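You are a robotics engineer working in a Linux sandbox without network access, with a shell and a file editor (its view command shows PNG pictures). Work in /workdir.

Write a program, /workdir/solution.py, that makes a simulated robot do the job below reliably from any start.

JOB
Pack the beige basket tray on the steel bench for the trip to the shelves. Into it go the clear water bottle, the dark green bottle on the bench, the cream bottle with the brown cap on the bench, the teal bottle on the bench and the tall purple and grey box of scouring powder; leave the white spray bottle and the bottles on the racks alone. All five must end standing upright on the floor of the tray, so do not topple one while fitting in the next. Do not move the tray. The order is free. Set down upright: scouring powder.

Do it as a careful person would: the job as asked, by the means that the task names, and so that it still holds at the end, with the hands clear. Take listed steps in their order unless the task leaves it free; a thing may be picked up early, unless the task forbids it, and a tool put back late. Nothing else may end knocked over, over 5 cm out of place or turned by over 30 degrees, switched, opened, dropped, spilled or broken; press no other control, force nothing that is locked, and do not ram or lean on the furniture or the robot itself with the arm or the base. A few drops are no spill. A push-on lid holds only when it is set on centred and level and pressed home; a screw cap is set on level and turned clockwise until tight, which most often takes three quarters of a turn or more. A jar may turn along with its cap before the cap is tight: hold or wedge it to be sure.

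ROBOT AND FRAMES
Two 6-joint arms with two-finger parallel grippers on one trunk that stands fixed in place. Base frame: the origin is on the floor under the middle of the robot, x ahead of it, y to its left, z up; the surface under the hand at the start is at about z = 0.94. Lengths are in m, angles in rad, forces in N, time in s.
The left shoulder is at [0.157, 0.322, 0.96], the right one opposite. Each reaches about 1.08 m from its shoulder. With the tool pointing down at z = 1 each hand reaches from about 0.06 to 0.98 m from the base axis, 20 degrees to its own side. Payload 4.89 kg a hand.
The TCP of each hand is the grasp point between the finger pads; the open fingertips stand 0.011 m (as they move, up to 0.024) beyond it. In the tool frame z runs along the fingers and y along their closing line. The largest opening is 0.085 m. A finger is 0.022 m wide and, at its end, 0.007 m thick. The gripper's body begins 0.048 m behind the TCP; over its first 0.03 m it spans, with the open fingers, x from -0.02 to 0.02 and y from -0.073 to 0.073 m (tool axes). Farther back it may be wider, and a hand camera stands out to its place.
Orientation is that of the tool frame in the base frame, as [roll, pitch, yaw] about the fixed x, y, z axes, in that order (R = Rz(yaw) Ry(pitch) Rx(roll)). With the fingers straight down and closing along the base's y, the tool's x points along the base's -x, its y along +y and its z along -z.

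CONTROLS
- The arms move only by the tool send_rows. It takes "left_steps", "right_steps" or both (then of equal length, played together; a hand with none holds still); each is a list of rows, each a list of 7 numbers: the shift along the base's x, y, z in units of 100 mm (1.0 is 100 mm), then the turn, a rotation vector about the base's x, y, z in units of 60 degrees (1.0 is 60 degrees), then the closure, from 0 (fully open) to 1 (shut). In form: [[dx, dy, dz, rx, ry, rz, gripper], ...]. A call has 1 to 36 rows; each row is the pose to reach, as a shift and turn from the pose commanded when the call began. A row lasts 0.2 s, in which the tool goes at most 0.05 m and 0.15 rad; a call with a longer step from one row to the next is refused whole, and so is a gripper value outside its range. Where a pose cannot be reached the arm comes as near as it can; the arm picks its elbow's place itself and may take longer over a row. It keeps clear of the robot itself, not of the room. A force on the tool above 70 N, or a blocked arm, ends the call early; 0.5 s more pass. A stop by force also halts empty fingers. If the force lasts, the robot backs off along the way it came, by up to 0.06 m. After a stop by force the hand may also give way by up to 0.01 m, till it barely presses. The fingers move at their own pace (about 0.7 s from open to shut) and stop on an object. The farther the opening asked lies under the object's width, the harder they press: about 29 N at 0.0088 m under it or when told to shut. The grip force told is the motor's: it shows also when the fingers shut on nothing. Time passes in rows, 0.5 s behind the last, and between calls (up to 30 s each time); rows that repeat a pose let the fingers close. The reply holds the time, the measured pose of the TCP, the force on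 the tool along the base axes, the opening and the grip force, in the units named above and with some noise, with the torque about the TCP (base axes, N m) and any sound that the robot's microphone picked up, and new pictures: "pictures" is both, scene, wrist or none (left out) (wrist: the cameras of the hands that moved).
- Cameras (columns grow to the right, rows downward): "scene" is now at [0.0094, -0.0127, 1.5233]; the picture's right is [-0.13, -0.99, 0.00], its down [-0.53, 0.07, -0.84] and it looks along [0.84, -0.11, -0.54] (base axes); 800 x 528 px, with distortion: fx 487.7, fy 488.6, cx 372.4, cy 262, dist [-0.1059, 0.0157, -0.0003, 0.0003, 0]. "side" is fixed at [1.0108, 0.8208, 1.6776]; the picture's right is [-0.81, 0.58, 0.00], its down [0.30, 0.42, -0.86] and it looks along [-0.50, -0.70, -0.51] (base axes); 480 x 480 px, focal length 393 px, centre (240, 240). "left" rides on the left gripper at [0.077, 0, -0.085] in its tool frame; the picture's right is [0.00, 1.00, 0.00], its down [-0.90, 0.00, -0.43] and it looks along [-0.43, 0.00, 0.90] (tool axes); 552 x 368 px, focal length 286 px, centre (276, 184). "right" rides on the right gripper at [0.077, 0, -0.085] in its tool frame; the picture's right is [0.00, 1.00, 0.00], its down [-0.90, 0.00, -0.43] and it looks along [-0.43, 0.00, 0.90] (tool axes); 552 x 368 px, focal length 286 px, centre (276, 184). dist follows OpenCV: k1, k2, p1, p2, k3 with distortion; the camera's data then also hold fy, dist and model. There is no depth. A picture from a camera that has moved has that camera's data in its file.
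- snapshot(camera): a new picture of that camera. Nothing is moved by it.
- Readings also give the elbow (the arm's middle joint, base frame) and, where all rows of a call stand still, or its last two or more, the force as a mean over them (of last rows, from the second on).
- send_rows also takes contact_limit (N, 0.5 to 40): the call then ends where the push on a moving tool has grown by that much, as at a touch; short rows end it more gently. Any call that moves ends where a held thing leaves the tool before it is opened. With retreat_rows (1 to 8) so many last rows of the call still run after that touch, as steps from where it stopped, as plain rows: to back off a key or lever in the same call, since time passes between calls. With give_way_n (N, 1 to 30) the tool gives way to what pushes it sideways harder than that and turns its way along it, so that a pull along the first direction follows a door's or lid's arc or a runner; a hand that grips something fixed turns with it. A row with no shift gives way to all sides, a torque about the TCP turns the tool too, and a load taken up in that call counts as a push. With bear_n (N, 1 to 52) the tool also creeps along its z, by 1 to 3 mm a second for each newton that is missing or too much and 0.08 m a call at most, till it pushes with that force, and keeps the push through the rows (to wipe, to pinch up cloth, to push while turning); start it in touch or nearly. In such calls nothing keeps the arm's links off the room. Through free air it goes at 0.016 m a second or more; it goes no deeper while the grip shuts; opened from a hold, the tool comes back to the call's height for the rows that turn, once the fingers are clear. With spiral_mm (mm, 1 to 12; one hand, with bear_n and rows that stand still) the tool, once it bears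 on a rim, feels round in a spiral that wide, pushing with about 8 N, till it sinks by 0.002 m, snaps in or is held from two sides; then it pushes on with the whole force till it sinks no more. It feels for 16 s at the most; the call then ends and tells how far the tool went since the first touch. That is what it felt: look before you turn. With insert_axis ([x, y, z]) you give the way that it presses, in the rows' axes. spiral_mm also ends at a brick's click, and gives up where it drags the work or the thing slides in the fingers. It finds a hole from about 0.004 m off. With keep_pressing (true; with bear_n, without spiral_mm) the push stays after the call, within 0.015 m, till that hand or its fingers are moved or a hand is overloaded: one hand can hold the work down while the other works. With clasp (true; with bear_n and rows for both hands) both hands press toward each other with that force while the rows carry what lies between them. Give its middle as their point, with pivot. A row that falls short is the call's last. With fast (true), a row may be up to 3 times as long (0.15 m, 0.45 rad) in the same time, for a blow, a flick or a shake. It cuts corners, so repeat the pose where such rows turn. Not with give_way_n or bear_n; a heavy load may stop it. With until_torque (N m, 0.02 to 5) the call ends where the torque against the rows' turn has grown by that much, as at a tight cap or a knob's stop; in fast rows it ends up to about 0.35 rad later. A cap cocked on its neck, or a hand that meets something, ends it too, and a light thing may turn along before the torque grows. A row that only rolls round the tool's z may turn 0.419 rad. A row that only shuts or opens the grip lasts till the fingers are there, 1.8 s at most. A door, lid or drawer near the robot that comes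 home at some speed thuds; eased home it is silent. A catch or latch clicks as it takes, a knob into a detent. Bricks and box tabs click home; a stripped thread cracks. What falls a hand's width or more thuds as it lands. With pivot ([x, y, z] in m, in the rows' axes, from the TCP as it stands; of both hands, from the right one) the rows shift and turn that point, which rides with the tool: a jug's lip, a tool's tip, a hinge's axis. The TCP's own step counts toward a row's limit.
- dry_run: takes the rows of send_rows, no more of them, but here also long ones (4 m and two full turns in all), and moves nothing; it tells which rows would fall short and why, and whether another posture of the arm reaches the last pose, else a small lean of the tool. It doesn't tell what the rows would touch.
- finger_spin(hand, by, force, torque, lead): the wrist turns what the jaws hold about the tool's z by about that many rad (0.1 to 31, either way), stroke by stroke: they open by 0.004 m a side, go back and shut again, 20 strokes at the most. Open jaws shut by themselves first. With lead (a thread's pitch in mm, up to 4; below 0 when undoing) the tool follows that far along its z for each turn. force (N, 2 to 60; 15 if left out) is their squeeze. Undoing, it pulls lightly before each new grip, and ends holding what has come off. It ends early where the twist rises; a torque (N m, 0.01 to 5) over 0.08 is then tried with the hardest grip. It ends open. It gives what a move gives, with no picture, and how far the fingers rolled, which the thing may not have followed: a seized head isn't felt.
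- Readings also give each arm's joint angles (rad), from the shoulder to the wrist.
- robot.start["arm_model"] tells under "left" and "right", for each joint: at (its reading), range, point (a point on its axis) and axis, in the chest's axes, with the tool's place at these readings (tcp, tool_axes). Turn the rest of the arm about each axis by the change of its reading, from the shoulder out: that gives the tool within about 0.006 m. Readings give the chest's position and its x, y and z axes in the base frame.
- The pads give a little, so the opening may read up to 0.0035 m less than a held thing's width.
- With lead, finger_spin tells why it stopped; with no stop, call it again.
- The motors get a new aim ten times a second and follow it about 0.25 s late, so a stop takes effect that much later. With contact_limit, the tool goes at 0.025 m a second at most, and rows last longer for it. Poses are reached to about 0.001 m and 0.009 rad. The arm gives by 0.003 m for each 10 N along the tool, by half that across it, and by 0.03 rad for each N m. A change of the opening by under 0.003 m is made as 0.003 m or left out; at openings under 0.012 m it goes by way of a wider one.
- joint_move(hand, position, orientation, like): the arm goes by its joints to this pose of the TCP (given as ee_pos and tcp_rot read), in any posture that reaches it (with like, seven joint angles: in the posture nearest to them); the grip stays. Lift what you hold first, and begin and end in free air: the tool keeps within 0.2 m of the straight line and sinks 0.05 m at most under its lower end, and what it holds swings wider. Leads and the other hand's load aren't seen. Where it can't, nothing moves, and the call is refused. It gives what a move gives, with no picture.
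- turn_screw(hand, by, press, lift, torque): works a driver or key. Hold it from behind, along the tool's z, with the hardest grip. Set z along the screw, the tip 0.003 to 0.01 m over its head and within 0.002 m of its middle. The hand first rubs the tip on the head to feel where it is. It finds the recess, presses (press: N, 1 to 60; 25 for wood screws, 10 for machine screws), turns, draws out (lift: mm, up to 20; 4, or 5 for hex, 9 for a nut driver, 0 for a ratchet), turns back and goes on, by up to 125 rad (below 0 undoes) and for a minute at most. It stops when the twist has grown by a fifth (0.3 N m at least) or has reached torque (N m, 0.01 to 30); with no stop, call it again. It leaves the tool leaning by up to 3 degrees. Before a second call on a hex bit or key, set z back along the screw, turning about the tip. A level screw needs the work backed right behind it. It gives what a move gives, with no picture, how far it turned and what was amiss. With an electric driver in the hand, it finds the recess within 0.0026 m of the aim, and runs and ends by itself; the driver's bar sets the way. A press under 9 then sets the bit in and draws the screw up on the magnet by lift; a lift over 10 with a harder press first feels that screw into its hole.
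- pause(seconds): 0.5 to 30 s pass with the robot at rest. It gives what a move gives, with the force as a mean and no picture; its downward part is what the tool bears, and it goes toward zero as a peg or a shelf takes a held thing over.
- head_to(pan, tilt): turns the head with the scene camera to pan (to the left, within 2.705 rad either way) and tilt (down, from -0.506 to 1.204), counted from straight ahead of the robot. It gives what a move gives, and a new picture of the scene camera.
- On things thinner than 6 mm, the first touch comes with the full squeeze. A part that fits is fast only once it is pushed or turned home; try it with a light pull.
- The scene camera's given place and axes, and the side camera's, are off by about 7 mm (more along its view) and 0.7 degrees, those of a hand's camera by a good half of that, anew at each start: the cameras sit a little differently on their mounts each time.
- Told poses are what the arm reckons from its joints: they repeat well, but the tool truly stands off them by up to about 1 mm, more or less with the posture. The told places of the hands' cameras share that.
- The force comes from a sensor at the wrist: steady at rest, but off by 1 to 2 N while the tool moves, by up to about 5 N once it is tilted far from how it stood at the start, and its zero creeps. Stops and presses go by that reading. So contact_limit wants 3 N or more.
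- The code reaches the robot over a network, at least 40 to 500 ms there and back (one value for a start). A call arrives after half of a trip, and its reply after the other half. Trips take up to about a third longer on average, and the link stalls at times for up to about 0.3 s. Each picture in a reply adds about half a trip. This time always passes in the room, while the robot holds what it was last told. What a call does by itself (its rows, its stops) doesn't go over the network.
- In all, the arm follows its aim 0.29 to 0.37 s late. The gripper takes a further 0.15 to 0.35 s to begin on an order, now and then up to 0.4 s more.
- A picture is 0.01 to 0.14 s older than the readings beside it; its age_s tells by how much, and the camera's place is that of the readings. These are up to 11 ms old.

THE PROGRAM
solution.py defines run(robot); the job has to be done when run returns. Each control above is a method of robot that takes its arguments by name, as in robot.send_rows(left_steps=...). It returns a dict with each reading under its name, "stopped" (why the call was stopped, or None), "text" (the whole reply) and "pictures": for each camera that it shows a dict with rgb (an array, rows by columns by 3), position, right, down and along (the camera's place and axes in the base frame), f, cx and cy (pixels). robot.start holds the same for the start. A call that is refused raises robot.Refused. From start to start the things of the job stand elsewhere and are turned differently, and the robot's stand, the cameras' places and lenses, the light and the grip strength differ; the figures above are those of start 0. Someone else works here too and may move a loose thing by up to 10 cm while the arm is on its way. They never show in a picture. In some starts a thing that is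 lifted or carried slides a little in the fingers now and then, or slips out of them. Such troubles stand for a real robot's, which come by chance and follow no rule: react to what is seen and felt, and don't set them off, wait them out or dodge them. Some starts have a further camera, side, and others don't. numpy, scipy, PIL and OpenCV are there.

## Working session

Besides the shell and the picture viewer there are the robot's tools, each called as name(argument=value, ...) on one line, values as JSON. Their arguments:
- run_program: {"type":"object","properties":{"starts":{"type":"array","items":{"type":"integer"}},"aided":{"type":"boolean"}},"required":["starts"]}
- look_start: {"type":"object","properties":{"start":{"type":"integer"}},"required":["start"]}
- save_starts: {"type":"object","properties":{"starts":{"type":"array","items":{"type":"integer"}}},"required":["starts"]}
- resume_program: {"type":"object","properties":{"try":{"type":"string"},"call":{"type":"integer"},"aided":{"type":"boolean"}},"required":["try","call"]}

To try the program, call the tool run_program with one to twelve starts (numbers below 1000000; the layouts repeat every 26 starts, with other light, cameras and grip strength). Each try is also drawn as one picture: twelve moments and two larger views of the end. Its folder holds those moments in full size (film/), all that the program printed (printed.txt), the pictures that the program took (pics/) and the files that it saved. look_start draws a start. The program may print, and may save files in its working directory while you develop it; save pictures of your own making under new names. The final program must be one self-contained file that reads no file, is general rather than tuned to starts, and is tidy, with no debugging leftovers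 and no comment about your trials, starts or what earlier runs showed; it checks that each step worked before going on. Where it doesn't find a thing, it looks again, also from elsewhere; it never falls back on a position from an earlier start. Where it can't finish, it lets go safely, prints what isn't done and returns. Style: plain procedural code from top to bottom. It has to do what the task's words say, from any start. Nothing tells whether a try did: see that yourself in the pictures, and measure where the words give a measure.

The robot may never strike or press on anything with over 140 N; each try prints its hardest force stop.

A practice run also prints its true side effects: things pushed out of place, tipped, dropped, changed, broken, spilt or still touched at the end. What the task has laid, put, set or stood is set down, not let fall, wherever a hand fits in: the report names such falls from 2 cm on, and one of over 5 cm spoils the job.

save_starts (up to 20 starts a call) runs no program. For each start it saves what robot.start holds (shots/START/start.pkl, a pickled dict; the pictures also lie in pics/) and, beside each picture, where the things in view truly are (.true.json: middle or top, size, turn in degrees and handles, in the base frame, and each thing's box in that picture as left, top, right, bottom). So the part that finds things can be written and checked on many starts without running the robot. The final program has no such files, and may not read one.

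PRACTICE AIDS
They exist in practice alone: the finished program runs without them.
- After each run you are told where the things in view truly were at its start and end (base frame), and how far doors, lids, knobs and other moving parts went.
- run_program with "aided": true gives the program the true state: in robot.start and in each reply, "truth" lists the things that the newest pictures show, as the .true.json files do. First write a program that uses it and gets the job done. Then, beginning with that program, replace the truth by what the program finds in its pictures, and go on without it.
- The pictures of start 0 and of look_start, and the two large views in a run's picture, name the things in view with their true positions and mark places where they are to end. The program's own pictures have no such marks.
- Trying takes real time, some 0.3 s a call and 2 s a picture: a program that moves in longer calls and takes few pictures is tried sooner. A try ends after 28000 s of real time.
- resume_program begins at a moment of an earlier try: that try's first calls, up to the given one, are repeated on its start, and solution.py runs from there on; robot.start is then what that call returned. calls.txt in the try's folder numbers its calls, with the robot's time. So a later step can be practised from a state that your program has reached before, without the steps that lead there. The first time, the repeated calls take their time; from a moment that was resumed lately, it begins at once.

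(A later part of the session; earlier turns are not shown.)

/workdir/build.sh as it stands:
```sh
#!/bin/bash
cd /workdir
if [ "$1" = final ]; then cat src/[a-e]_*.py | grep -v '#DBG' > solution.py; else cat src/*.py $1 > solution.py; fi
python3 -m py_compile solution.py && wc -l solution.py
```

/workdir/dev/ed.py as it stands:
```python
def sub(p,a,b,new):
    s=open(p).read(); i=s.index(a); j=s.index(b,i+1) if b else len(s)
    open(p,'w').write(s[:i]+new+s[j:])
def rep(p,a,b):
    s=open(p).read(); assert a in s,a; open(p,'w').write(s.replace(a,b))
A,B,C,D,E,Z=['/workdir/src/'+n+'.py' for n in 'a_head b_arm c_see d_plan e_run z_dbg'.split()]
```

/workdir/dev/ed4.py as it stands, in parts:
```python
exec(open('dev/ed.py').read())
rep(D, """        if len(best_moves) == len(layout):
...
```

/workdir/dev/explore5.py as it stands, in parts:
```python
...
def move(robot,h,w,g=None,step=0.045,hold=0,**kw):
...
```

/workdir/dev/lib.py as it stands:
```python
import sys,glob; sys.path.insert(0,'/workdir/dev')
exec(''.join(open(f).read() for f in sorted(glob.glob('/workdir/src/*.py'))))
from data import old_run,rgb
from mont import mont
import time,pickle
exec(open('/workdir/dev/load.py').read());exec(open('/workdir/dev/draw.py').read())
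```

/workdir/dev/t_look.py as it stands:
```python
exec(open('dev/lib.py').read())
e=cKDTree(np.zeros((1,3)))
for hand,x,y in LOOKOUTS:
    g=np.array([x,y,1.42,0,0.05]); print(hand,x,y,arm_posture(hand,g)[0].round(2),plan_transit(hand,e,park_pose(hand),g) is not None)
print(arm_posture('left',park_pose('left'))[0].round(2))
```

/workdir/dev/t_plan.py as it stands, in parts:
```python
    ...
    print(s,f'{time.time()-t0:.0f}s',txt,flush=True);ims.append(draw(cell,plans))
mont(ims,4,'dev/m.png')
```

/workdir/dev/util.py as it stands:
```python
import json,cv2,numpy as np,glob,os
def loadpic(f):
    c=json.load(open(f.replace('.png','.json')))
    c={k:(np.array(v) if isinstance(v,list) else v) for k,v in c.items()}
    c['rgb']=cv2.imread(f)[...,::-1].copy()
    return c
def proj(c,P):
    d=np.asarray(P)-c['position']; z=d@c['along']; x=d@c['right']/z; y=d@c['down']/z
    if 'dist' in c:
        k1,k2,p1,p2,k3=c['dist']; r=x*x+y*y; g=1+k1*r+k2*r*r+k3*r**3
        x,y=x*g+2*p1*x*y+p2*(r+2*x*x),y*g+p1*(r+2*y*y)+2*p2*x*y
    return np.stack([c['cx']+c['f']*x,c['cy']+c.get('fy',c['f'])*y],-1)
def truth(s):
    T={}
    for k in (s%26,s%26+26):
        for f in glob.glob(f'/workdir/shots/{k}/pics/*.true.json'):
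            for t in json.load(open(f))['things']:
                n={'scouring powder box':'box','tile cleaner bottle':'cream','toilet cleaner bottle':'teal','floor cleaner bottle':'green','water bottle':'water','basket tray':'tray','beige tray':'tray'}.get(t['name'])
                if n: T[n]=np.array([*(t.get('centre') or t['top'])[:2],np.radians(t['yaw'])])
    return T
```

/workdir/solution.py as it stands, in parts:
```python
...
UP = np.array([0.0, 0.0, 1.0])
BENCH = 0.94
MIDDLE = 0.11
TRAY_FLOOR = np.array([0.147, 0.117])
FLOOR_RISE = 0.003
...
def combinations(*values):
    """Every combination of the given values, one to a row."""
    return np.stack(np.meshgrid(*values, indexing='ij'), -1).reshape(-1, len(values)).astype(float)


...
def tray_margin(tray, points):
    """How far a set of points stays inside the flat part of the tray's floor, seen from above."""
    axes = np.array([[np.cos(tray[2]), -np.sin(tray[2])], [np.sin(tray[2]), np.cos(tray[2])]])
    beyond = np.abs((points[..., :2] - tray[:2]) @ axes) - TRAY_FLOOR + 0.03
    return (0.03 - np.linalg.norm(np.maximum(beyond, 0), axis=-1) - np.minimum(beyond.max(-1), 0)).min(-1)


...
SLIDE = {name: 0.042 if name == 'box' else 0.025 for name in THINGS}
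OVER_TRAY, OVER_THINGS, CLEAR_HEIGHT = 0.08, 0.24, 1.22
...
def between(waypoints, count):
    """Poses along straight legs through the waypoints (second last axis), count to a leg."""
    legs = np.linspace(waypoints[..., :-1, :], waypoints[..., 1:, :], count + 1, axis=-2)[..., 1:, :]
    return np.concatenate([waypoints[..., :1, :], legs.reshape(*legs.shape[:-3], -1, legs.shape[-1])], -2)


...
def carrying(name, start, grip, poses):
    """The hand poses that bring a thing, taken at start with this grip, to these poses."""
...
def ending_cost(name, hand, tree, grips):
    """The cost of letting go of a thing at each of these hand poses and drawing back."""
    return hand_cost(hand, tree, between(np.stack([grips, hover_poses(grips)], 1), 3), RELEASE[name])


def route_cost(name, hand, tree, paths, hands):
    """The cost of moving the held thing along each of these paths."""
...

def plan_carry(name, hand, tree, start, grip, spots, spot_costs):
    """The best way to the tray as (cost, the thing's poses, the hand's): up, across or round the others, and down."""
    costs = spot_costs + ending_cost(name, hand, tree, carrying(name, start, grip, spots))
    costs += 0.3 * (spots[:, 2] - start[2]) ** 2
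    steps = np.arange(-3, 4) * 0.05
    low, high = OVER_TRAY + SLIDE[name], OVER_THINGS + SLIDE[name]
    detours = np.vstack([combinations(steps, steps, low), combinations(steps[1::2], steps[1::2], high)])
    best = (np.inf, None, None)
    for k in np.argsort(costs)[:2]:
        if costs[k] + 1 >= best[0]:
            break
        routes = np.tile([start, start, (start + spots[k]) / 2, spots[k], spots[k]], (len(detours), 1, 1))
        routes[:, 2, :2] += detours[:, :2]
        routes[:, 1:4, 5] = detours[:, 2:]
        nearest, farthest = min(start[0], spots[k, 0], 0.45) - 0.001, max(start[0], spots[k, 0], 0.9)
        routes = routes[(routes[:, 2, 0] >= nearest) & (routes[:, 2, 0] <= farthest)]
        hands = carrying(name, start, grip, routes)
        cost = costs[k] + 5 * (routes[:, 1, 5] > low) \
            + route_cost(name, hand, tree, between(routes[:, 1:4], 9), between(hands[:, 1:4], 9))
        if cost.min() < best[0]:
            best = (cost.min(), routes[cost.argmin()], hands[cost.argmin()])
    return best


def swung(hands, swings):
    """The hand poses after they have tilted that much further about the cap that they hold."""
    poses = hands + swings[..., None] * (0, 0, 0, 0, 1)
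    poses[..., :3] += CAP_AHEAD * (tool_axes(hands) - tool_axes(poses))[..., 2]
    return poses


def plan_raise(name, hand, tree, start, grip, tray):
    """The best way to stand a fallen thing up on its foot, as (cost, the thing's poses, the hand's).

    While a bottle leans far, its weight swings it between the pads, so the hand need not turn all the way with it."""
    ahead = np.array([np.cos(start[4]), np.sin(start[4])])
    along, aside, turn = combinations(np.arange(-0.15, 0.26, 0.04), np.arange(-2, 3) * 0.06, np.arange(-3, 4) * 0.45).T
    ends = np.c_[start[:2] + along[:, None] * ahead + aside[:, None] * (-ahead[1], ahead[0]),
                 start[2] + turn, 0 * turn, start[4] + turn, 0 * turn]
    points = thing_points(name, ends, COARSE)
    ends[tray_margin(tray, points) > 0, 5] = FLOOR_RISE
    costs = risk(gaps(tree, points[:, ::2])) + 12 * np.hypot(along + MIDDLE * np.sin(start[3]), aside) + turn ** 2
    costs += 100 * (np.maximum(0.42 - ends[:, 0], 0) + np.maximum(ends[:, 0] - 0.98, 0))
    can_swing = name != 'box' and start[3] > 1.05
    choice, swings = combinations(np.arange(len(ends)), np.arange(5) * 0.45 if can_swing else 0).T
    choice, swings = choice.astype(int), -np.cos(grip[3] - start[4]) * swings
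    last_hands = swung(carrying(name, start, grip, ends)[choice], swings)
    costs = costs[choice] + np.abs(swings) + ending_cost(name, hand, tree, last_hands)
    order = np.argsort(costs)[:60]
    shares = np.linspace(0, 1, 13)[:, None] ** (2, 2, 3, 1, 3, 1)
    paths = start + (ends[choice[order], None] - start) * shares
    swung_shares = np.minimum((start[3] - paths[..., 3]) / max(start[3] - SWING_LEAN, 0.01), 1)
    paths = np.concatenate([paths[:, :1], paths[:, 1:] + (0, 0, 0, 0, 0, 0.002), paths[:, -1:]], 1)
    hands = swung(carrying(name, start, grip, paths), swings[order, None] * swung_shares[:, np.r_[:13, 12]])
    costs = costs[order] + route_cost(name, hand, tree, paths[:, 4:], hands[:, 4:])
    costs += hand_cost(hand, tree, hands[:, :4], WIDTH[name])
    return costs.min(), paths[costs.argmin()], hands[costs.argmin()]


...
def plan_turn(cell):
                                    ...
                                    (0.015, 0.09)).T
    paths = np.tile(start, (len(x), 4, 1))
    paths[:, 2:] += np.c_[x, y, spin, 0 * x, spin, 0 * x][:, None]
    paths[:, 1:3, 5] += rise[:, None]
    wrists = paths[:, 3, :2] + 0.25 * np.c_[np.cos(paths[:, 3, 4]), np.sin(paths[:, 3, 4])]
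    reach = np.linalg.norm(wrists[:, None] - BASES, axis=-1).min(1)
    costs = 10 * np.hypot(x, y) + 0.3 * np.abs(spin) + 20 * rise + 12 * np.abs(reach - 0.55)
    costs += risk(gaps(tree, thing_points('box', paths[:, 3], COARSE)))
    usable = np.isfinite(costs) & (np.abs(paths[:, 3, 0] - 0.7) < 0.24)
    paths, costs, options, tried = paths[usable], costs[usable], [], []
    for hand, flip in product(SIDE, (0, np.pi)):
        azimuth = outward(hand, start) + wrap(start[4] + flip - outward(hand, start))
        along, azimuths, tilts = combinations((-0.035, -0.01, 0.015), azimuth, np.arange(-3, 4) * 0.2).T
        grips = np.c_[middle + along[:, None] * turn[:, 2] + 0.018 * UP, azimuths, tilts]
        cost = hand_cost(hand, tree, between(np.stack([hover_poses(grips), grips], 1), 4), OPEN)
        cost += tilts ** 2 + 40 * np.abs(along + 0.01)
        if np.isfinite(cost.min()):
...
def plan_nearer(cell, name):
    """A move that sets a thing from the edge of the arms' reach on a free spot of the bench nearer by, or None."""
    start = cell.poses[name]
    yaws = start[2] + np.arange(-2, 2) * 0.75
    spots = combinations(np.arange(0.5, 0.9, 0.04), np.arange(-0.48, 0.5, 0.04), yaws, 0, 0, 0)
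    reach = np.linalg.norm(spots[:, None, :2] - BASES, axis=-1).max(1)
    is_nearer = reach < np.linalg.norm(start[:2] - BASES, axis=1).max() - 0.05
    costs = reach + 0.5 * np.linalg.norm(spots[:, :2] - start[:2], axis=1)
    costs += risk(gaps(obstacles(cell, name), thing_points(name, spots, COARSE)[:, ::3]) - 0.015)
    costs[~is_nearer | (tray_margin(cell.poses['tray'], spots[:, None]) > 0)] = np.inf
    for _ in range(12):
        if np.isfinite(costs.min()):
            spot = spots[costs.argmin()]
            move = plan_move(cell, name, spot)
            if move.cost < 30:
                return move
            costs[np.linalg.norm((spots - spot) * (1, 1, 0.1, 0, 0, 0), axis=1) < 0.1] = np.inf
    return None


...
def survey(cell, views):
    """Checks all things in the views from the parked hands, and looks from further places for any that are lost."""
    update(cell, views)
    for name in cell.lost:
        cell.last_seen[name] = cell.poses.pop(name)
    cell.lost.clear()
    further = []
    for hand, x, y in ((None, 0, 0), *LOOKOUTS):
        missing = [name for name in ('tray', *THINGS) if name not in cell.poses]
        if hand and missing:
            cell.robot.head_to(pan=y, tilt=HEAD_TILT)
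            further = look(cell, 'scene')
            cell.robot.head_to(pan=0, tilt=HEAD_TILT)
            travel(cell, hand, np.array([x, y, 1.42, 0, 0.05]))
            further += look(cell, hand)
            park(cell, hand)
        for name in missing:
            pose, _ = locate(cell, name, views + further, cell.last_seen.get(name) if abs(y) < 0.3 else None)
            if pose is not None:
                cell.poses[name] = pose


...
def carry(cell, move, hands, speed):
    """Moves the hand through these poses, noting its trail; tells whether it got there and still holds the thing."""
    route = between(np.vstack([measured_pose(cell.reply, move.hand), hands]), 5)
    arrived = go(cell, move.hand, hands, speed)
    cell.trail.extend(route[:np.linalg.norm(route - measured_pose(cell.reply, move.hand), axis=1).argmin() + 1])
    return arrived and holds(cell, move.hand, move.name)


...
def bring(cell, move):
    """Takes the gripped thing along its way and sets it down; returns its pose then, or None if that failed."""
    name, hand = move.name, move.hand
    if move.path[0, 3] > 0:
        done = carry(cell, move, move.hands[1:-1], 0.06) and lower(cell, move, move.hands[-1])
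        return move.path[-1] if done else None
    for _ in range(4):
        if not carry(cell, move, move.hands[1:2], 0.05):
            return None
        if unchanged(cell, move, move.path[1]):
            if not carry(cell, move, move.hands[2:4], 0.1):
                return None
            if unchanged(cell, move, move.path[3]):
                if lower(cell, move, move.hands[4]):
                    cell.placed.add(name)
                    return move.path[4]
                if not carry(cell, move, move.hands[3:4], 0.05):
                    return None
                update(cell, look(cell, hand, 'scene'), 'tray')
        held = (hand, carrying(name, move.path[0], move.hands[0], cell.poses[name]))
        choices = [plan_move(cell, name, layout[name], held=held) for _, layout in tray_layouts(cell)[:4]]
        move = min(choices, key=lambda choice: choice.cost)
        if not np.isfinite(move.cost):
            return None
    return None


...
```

View /workdir/dev/m.png

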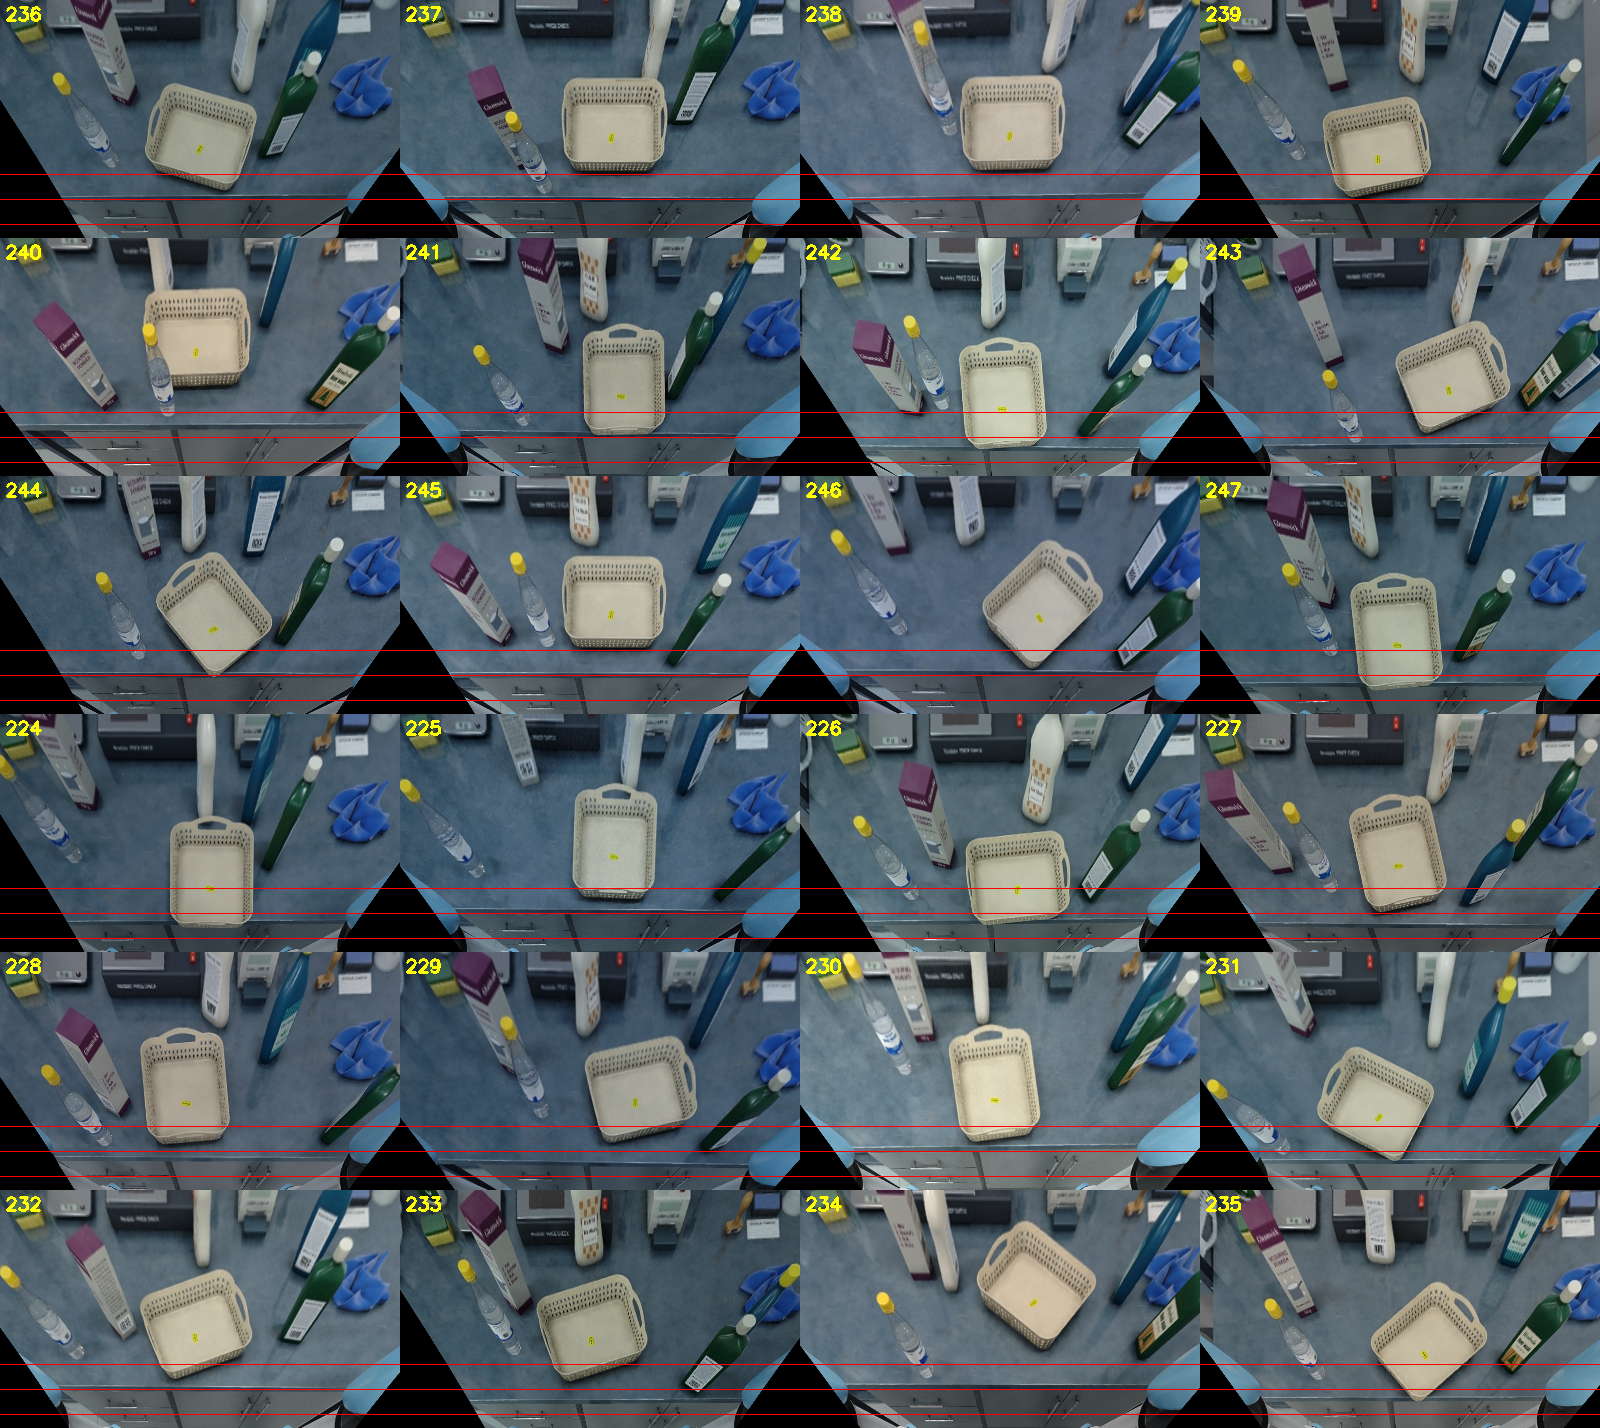

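```bash
cd /workdir && cat > dev/t_slips.py <<'EOF'
import glob, re
for f in sorted(glob.glob('runs/0*/log.txt')):
    d = f.split('/')[1]
    if 'DROP' in open(f).read() or d[:3] < '010': continue
    L = open(f).read().split('\n')
    for i, l in enumerate(L):
        if l.startswith('MOVE'): mv = l
        if 'left the tool' in l:
            g = [float(x) for x in re.findall(r'\[([^\]]*)\]', mv)[0].split()]
            p = [float(x) for x in re.findall(r'\[([^\]]*)\]', l)[0].split()]
            nxt = next((x for x in L[i:] if 'FOUND' in x or x.startswith('MOVE')), '')
            print(d, mv.split()[1], f'tilt {g[-1]:.1f} x {g[0]:.2f} dz {1000*(p[2]-g[2]):.0f} dxy {1000*((p[0]-g[0])**2+(p[1]-g[1])**2)**.5:.0f}', '|', nxt.strip()[:70])
EOF
python3 dev/t_slips.py
```

```text
010_start121 box tilt 0.6 x 0.95 dz 111 dxy 242 | MOVE box left c2.3 [0.799 0.15  1.114 0.035 0.2  ] [ 0.636  0.006 -0.1
015_start141 cream tilt 0.9 x 0.95 dz 50 dxy 4 | FOUND cream [0.954 0.056 1.392 0.    0.    0.   ]
015_start141 box tilt 0.0 x 0.57 dz 104 dxy 72 | FOUND box [0.591 0.372 1.052 0.    0.    0.   ]
018_start202 teal tilt 0.3 x 0.76 dz 99 dxy 2 | FOUND teal [ 0.767 -0.271  2.253  0.     0.     0.   ]
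018_start202 green tilt 0.2 x 0.46 dz 91 dxy 0 | MOVE water left c0.8 [0.438 0.378 1.156 0.141 0.3  ] [0.487 0.111 0.82
018_start210 cream tilt 0.6 x 0.87 dz 79 dxy 1 | FOUND cream [ 0.874 -0.16   0.473  0.     0.     0.   ]
018_start210 box tilt 0.2 x 0.83 dz 106 dxy 58 | FOUND box [0.889 0.407 4.213 1.568 4.209 0.   ]
020_start212 box tilt 0.2 x 0.81 dz 70 dxy 4 | FOUND box [0.807 0.247 0.454 0.    0.    0.   ]
020_start214 box tilt 0.3 x 0.57 dz 105 dxy 167 | FOUND box [0.781 0.279 5.852 1.605 5.901 0.   ]
020_start215 cream tilt 0.7 x 0.89 dz 84 dxy 2 | FOUND cream [0.763 0.094 4.61  1.6   2.768 0.   ]
020_start215 cream tilt 0.3 x 0.68 dz 44 dxy 0 | FOUND cream [0.685 0.19  1.338 0.    0.    0.   ]
020_start215 teal tilt 0.3 x 0.73 dz 56 dxy 3 | FOUND teal [ 0.729 -0.39  -0.367  0.     0.     0.   ]
020_start215 teal tilt 0.3 x 0.73 dz 60 dxy 3 | FOUND teal [ 0.728 -0.392 -0.37   0.     0.     0.   ]
023_start214 box tilt 0.0 x 0.77 dz -9 dxy 85 | MOVE box left c1.1 [ 0.782  0.337  1.038 -0.931  0.   ] [0.797 0.323 0
023_start214 box tilt 0.0 x 0.78 dz 0 dxy 16 | MOVE box left c6.1 [0.787 0.307 0.989 2.272 0.12 ] [0.679 0.434 4.514 
023_start214 box tilt 0.0 x 0.78 dz 0 dxy 30 | MOVE box left c6.1 [0.787 0.307 0.989 2.272 0.12 ] [0.679 0.434 4.514 
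023_start214 box tilt 0.1 x 0.79 dz 70 dxy 32 | FOUND box [0.752 0.345 5.396 1.571 5.396 0.   ]
026_start233 box tilt 0.0 x 0.77 dz 69 dxy 6 | FOUND box [0.768 0.315 0.785 0.    0.    0.   ]
026_start233 box tilt 0.0 x 0.77 dz 69 dxy 5 | FOUND box [0.77  0.312 0.782 0.    0.    0.   ]
026_start233 teal tilt 0.3 x 0.54 dz 63 dxy 2 | FOUND teal [ 0.542 -0.484  2.527  0.     0.     0.   ]
027_start230 cream tilt 0.7 x 0.85 dz 46 dxy 3 | FOUND cream [0.861 0.004 1.743 0.    0.    0.   ]
027_start233 cream tilt 0.9 x 0.93 dz 67 dxy 5 | FOUND cream [0.938 0.036 1.83  0.    0.    0.   ]
```

```bash
cd /workdir && cat > dev/ed5.py <<'EOF'
exec(open('dev/ed.py').read())
sub(D, "def plan_carry(", "def swung(", '''def lifted(name, hand, tree, start, grip):
    """The thing's pose after the lift; it is drawn in from the bench's front edge as far as there is room."""
    pose = np.r_[start[:5], OVER_TRAY + SLIDE[name]]
    inward = min(EDGE + 0.16 - start[0], 0.13)
    if inward < 0.02 or start[5] > FLOOR_RISE:
        return pose
    shares, sways = combinations(np.linspace(0, 1, 5), np.linspace(-0.6, 0.6, 5)).T
    ends = pose + inward * shares[:, None] * np.c_[np.ones_like(sways), sways, np.zeros((len(sways), 4))]
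    paths = between(np.stack([np.broadcast_to(start, ends.shape), ends], 1), 10)[:, 2:]
    return ends[np.argmin(route_cost(name, hand, tree, paths, carrying(name, start, grip, paths)) - 20 * inward * shares)]


def plan_carry(name, hand, tree, start, grip, spots, spot_costs):
    """The best way to a spot as (cost, the thing's poses, the hand's): up, across or round the others, and down."""
    costs = spot_costs + ending_cost(name, hand, tree, carrying(name, start, grip, spots))
    costs += 0.3 * (spots[:, 2] - start[2]) ** 2
    raised, steps = lifted(name, hand, tree, start, grip), np.arange(-3, 4) * 0.05
    detours = np.vstack([combinations(steps, steps, raised[5]),
                         combinations(steps[1::2], steps[1::2], OVER_THINGS + SLIDE[name])])
    best = (np.inf, None, None)
    for k in np.argsort(costs)[:2]:
        if costs[k] + 1 >= best[0]:
            break
        routes = np.tile([start, raised, (raised + spots[k]) / 2, spots[k], spots[k]], (len(detours), 1, 1))
        routes[:, 2, :2] += detours[:, :2]
        routes[:, 1:4, 5] = detours[:, 2:]
        nearest, farthest = min(raised[0], spots[k, 0], EDGE) - 0.001, max(raised[0], spots[k, 0], 0.9)
        routes = routes[(routes[:, 2, 0] >= nearest) & (routes[:, 2, 0] <= farthest)]
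        hands = carrying(name, start, grip, routes)
        cost = costs[k] + 5 * (routes[:, 1, 5] > raised[5]) + 5 * np.maximum(EDGE + 0.16 - routes[:, 2, 0], 0)
        cost += route_cost(name, hand, tree, between(routes[:, 1:4], 9), between(hands[:, 1:4], 9))
        if cost.min() < best[0]:
            best = (cost.min(), routes[cost.argmin()], hands[cost.argmin()])
    return best


''')
rep(A, "BENCH = 0.94\n", "BENCH = 0.94\nEDGE = 0.45  # the bench's front edge is no farther ahead than this\n")
rep(D, """    ends[tray_margin(tray, points) > 0, 5] = FLOOR_RISE
""", """    in_tray = tray_margin(tray, points) > 0
    ends[in_tray, 5] = FLOOR_RISE
""")
rep(D, """    costs += 100 * (np.maximum(0.42 - ends[:, 0], 0) + np.maximum(ends[:, 0] - 0.98, 0))
""", """    costs += 200 * np.maximum(EDGE + 0.04 - ends[:, 0], 0) * ~in_tray + 100 * np.maximum(ends[:, 0] - 0.98, 0)
""")
rep(D, "np.arange(0.5, 0.9, 0.04), np.arange(-0.48", "np.arange(EDGE + 0.12, 0.9, 0.04), np.arange(-0.48")
rep(D, "usable = np.isfinite(costs) & (np.abs(paths[:, 3, 0] - 0.7) < 0.24)", "usable = np.isfinite(costs) & (paths[:, 3, 0] > EDGE + 0.04) & (paths[:, 3, 0] < 0.94)")
rep(E, "if not carry(cell, move, move.hands[1:2], 0.05):", "if not carry(cell, move, [move.hands[0] + (0, 0, 0.012, 0, 0), move.hands[1]], 0.05):")
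rep(E, "np.array([x, y, 1.42, 0, 0.05])", "np.array([x, y, 1.36, 0, 0.1])")
EOF
python3 dev/ed5.py && ./build.sh final && awk 'length > 120 {print FNR": "$0}' solution.py; sed -i 's/1.42,0,0.05/1.36,0,0.1/' dev/t_look.py; python3 dev/t_look.py
export OMP_NUM_THREADS=1 OPENBLAS_NUM_THREADS=1; sed -i "s#mont(ims,4,'dev/m.png')#mont(ims,4,'dev/m%s.png'%sys.argv[1])#" dev/t_plan.py; (python3 dev/t_plan.py $(seq 0 12) > dev/o1.txt 2>&1 & python3 dev/t_plan.py $(seq 13 25) > dev/o2.txt 2>&1; wait); cat dev/o1.txt dev/o2.txt
```

```text
1273 solution.py
799:     return ends[np.argmin(route_cost(name, hand, tree, paths, carrying(name, start, grip, paths)) - 20 * inward * shares)]
left 0.5 0.1 [0.4  0.19 0.81 1.09 1.61 0.4 ] True
right 0.5 -0.1 [0.4  0.19 0.81 1.09 1.61 0.4 ] True
left 0.6 0.45 [-0.32  0.17  0.83  1.09  1.54 -0.32] True
right 0.6 -0.45 [-0.32  0.17  0.83  1.09  1.54 -0.32] True
[-0.86 -0.23  1.01  0.79  1.27 -1.56]
0 21s  crR c3 g29 m12 | boL c5 g20 m13 | teR c3 g35 m15 | grR c2 g32 m17 | waR c2 g37 m22 |
1 27s  crL c4 g30 m14 | boL c1 g34 m21 | teR c2 g32 m14 | grR c3 g24 m9 | waL c2 g31 m16 |
2 23s  crR c2 g36 m19 | boL c3 g30 m15 | teR c2 g32 m11 | grR c2 g27 m12 | waL c1 g36 m21 |
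3 22s  crR c2 g26 m9 | boL c1 g29 m16 | teR c2 g32 m12 | grR c2 g28 m12 | waL c1 g29 m14 |
4 16s  crR c2 g29 m13 | boL c7 g30 m14 | teR c2 g33 m15 | grR c1 g33 m18 | waL c1 g31 m16 |
5 20s  crR c3 g29 m12 | boL c5 g29 m14 | teR c3 g33 m15 | grR c2 g34 m20 | waL c2 g31 m16 |
6 18s  crL c6 g30 m15 | boL c3 g27 m11 | teR c2 g34 m14 | grR c2 g28 m14 | waR c1 g32 m17 |
7 22s  crL c3 g30 m14 | boL c3 g29 m15 | teR c2 g36 m17 | grR c2 g24 m10 | waL c1 g35 m20 |
8 20s  crR c2 g31 m14 | boL c2 g30 m18 | teR c2 g37 m15 | grR c2 g27 m13 | waL c1 g35 m20 |
9 24s  crR c1 g29 m13 | boL c3 g31 m16 | teR c2 g35 m18 | grR c1 g31 m16 | waL c2 g35 m20 |
10 18s  crL c3 g25 m9 | boL c6 g30 m16 | teR c2 g35 m14 | grR c1 g30 m16 | waL c1 g36 m21 |
11 17s  crL c4 g29 m13 | boL c1 g31 m17 | teR c2 g34 m16 | grR c1 g33 m19 | waL c1 g31 m17 |
12 28s  crL c3 g31 m13 | boL c4 g31 m18 | teR c1 g34 m17 | grR c2 g29 m15 | waL c2 g31 m16 |
13 30s  crL c2 g30 m13 | boL c1 g29 m14 | teR c2 g33 m13 | grR c2 g29 m16 | waL c2 g31 m16 |
14 21s  crL c3 g27 m11 | boL c5 g16 m15 | teR c2 g28 m11 | grR c3 g25 m12 | waL c2 g30 m15 |
15 21s  crL c2 g31 m14 | boL c3 g31 m16 | teR c1 g37 m20 | grR c2 g30 m16 | waL c2 g35 m20 |
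16 17s  crR c2 g29 m13 | boL c4 g26 m10 | teR c1 g36 m17 | grR c1 g32 m17 | waL c1 g35 m19 |
17 17s  crR c4 g30 m14 | boL c5 g31 m18 | teR c2 g33 m14 | grR c2 g30 m16 | waL c1 g32 m17 |
18 25s  crR c2 g32 m15 | boL c2 g30 m15 | teR c3 g34 m15 | grR c2 g33 m18 | waL c2 g35 m20 |
19 17s  crR c2 g32 m16 | boL c1 g29 m18 | teR c1 g34 m13 | grR c2 g28 m13 | waL c1 g32 m18 |
20 17s  crR c3 g31 m15 | boL c1 g28 m16 | teR c1 g35 m14 | grR c2 g28 m15 | waL c1 g35 m20 |
21 17s  crL c4 g30 m13 | boL c3 g31 m16 | teR c1 g33 m15 | grR c1 g36 m22 | waL c1 g33 m19 |
22 16s  crL c5 g28 m11 | boL c4 g23 m15 | teR c2 g37 m17 | grR c2 g28 m15 | waL c1 g33 m18 |
23 17s  crR c1 g50 m52 | boL c5 g31 m17 | teR c2 g33 m12 | grR c3 g27 m12 | waL c1 g35 m20 |
24 18s  crR c3 g30 m13 | boL c2 g31 m15 | teR c2 g34 m15 | grR c1 g33 m19 | waL c2 g33 m18 |
25 17s  crL c6 g30 m14 | boL c2 g31 m16 | teR c2 g36 m19 | grR c2 g31 m16 | waL c2 g32 m17 |
```

View /workdir/dev/m0.png

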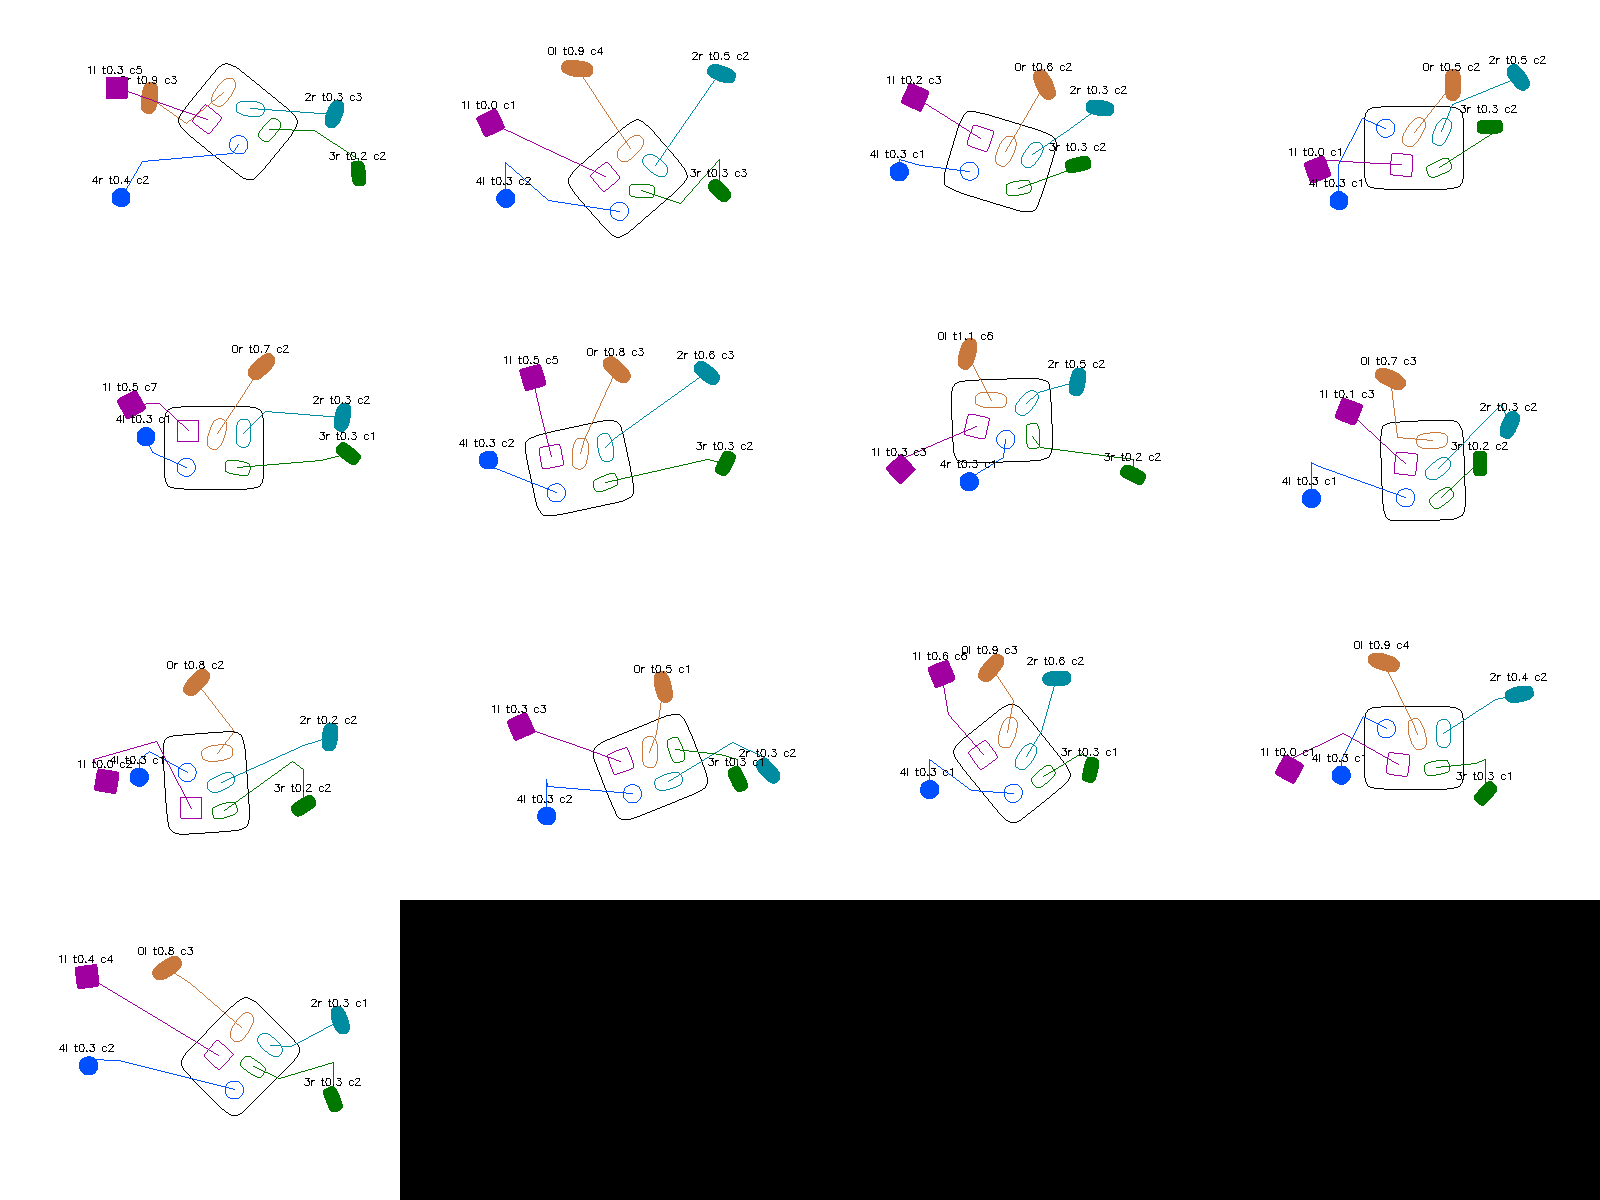

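```bash
cd /workdir && cat > dev/ed6.py <<'EOF'
exec(open('dev/ed.py').read())
rep(D, """    return ends[np.argmin(route_cost(name, hand, tree, paths, carrying(name, start, grip, paths)) - 20 * inward * shares)]
""", """    costs = route_cost(name, hand, tree, paths, carrying(name, start, grip, paths)) - 20 * inward * shares
    return ends[costs.argmin()]
""")
EOF
python3 dev/ed6.py; cat > dev/h_look.py <<'EOF'
real_first, real_locate = first_survey, locate
def first_survey(cell):
    views = real_first(cell)
    cell.poses.pop('teal'); cell.first.poses.pop('teal')
    return views
def locate(cell, name, views, around=None, calls=[]):
    calls.append(1)
    return (None, 0) if len(calls) < 5 else real_locate(cell, name, views, around)
EOF
./build.sh dev/h_look.py; cat dev/t_fall.py | head -40
```

```text
1331 solution.py
exec(open('dev/lib.py').read())
from util import truth
def topple(cell,name,foot,rng):
    """pose after falling over from the upright pose foot"""
    tree=obstacles(cell,name);k=rng.integers(4)
    if name=='water': h=rng.uniform(0,7)
    elif name=='box' or rng.random()<0.15: h=foot[2]+k*np.pi/2
    else: h=foot[2]+np.pi/2+np.pi*(k%2)
    d=np.array([np.cos(h),np.sin(h)]);slide=rng.uniform(-0.03,0.06);last=None
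    for lean in np.linspace(0.2,np.pi/2,30):
        p=np.r_[foot[:2]+d*(0.11*np.sin(lean)+0.03*(1-np.cos(lean))+slide*lean/1.57),foot[2],lean,h,0]
        if gaps(tree,thing_points(name,p,MEDIUM))<0.004: break
        last=p
    return last
def scenario(seed):
    rng=np.random.default_rng(seed)
    cell=SimpleNamespace(poses={n:np.r_[t,0,0,0] for n,t in truth(seed%26).items()},failures=[],placed=set())
    P=plan_packing(cell);k=rng.integers(len(P))
    for p in P[:k]: cell.poses[p.name]=p.path[-1];cell.placed.add(p.name)
    p=P[k]
    for _ in range(50):
        foot=p.path[0].copy() if rng.random()<0.5 else between(p.path[1:4],20)[rng.integers(41)].copy();foot[5]=0
        if gaps(obstacles(cell,p.name),thing_points(p.name,foot,MEDIUM))<0.004:
            foot[:2]+=rng.normal(0,0.04,2)
            if gaps(obstacles(cell,p.name),thing_points(p.name,foot,MEDIUM))<0.004: continue
        f=topple(cell,p.name,foot,rng)
        if f is not None and f[3]>0.3 and f[0]>0.38: cell.poses[p.name]=f;return cell,p.name
    return scenario(seed+26*1000)
if __name__=='__main__' and sys.argv[1]=='make':
    pickle.dump([scenario(s) for s in range(104)],open('dev/falls.pkl','wb'));sys.exit()
S=pickle.load(open('dev/falls.pkl','rb'));ims=[];bad=[];costs=[]
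col={'box':(160,0,160),'cream':(60,120,200),'teal':(160,140,0),'green':(0,120,0),'water':(255,80,0),'tray':(0,0,0)}
t0=time.time()
for i,(cell,name) in enumerate(S):
    if len(sys.argv)>2 and str(i) not in sys.argv[2:]: continue
    cell.reply=fake_reply();m=plan_move(cell,name);why=''
    if not np.isfinite(m.cost): why='raise' if grip_options(cell,name,obstacles(cell,name)) else 'grip'
    costs.append(m.cost)
    if why:
        bad.append(f'{i}{name[0]}{why[0]}')
```

run_program(starts=[246,243,242], aided=true)

```text
start 246: the program ran to its end; ended at 364 s after 130 calls; force stops 0; side effects: none; picture: runs/029_start246/film.png
truly, at the start (base frame, m): scouring powder box middle [0.905, 0.403, 1.04], turned 7.0 degrees; beige tray top [0.619, -0.144, 0.943], turned 135.0 degrees; tile cleaner bottle middle [0.935, 0.117, 1.051], turned 123.0 degrees; toilet cleaner bottle middle [0.749, -0.5, 1.051], turned 20.0 degrees; floor cleaner bottle middle [0.467, -0.475, 1.051], turned 22.0 degrees; water bottle middle [0.586, 0.398, 1.046], turned 116.0 degrees; bottle cap middle [0.467, -0.475, 1.156], turned 22.0 degrees; lid middle [0.586, 0.398, 1.15], turned 116.0 degrees; basket tray middle [0.619, -0.144, 0.978], turned 135.0 degrees; bottle cap middle [0.749, -0.5, 1.156], turned 20.0 degrees
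truly, at the end (base frame, m): scouring powder box middle [0.631, -0.065, 1.043], turned -43.0 degrees; beige tray top [0.619, -0.144, 0.943], turned 135.0 degrees; tile cleaner bottle middle [0.725, -0.15, 1.054], turned 150.0 degrees; toilet cleaner bottle middle [0.66, -0.249, 1.054], turned 47.0 degrees; floor cleaner bottle middle [0.587, -0.187, 1.054], turned 53.0 degrees; water bottle middle [0.501, -0.12, 1.049], turned 113.0 degrees; bottle cap middle [0.66, -0.249, 1.159], turned 47.0 degrees; bottle cap middle [0.587, -0.187, 1.159], turned 53.0 degrees
truly, parts that move: price checker switch turns from 8 (shut) to -8 (open) degrees: 8 at the start, 8 to 8 on the way, 8 at the end; kitchen scale tare button slides from 0 (shut) to 2 (open) mm: -0 at the start, -0 to -0 on the way, -0 at the end; print key slides from 0 (shut) to 3 (open) mm: -0 at the start, -0 to -0 on the way, -0 at the end; top drawer unit drawer slides from 0 (shut) to 465 (open) mm: 0 at the start, 0 to 0 on the way, 0 at the end
All five things stand upright in the tray.
cpu 95s moves 5 slips 0 FOUND:teal

start 243: the program ran to its end; ended at 333 s after 130 calls; force stops 0; side effects: none; picture: runs/029_start243/film.png
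truly, at the start (base frame, m): scouring powder box middle [0.727, 0.283, 1.04], turned -157.0 degrees; beige tray top [0.582, -0.18, 0.943], turned 112.0 degrees; tile cleaner bottle middle [0.868, -0.226, 1.051], turned -166.0 degrees; toilet cleaner bottle middle [0.568, -0.601, 1.051], turned 43.0 degrees; floor cleaner bottle middle [0.539, -0.492, 1.051], turned -155.0 degrees; water bottle middle [0.407, 0.19, 1.046], turned -175.0 degrees; bottle cap middle [0.539, -0.492, 1.156], turned -155.0 degrees; lid middle [0.407, 0.19, 1.15], turned -175.0 degrees; bottle cap middle [0.568, -0.601, 1.156], turned 43.0 degrees; basket tray middle [0.582, -0.18, 0.978], turned 112.0 degrees; bottle cap middle [0.868, -0.226, 1.156], turned -166.0 degrees
truly, at the end (base frame, m): scouring powder box middle [0.605, -0.074, 1.043], turned -162.0 degrees; beige tray top [0.582, -0.18, 0.943], turned 112.0 degrees; tile cleaner bottle middle [0.632, -0.178, 1.054], turned -178.0 degrees; toilet cleaner bottle middle [0.531, -0.252, 1.054], turned 108.0 degrees; floor cleaner bottle middle [0.648, -0.272, 1.054], turned -160.0 degrees; water bottle middle [0.487, -0.116, 1.049], turned 160.0 degrees; bottle cap middle [0.531, -0.252, 1.159], turned 108.0 degrees; bottle cap middle [0.648, -0.272, 1.159], turned -160.0 degrees
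truly, parts that move: print key slides from 0 (shut) to 3 (open) mm: -0 at the start, -0 to -0 on the way, -0 at the end; printer switch turns from 8 (shut) to -8 (open) degrees: 8 at the start, 8 to 8 on the way, 8 at the end; price checker switch turns from 8 (shut) to -8 (open) degrees: 8 at the start, 8 to 8 on the way, 8 at the end; printer lid turns from 0 (shut) to 100 (open) degrees: -0 at the start, -0 to -0 on the way, -0 at the end; top drawer unit drawer slides from 0 (shut) to 465 (open) mm: 0 at the start, 0 to 0 on the way, 0 at the end
All five things stand upright in the tray.
cpu 94s moves 5 slips 0 FOUND:teal

start 242: the program ran to its end; ended at 332 s after 130 calls; force stops 0; side effects: none; picture: runs/029_start242/film.png
truly, at the start (base frame, m): scouring powder box middle [0.531, 0.333, 1.04], turned -9.0 degrees; beige tray top [0.525, -0.022, 0.943], turned 4.0 degrees; tile cleaner bottle middle [0.884, 0.012, 1.051], turned 137.0 degrees; toilet cleaner bottle middle [0.689, -0.464, 1.051], turned -7.0 degrees; floor cleaner bottle middle [0.444, -0.37, 1.051], turned -57.0 degrees; water bottle middle [0.546, 0.217, 1.046], turned -12.0 degrees; lid middle [0.546, 0.217, 1.15], turned -12.0 degrees; bottle cap middle [0.444, -0.37, 1.156], turned -57.0 degrees; bottle cap middle [0.689, -0.464, 1.156], turned -7.0 degrees; basket tray middle [0.525, -0.022, 0.978], turned 4.0 degrees; bottle cap middle [0.884, 0.012, 1.156], turned 137.0 degrees
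truly, at the end (base frame, m): scouring powder box middle [0.437, 0.031, 1.043], turned 0.0 degrees; beige tray top [0.525, -0.022, 0.943], turned 4.0 degrees; tile cleaner bottle middle [0.635, -0.062, 1.054], turned 101.0 degrees; toilet cleaner bottle middle [0.529, -0.075, 1.054], turned -62.0 degrees; floor cleaner bottle middle [0.431, -0.09, 1.054], turned -72.0 degrees; water bottle middle [0.564, 0.046, 1.049], turned -12.0 degrees
truly, parts that move: price checker switch turns from 8 (shut) to -8 (open) degrees: 8 at the start, 8 to 8 on the way, 8 at the end; print key slides from 0 (shut) to 3 (open) mm: -0 at the start, -0 to -0 on the way, -0 at the end; printer switch turns from 8 (shut) to -8 (open) degrees: 8 at the start, 8 to 8 on the way, 8 at the end; top drawer unit drawer slides from 0 (shut) to 465 (open) mm: 0 at the start, 0 to 0 on the way, 0 at the end
All five things stand upright in the tray.
cpu 83s moves 5 slips 0 FOUND:teal
```

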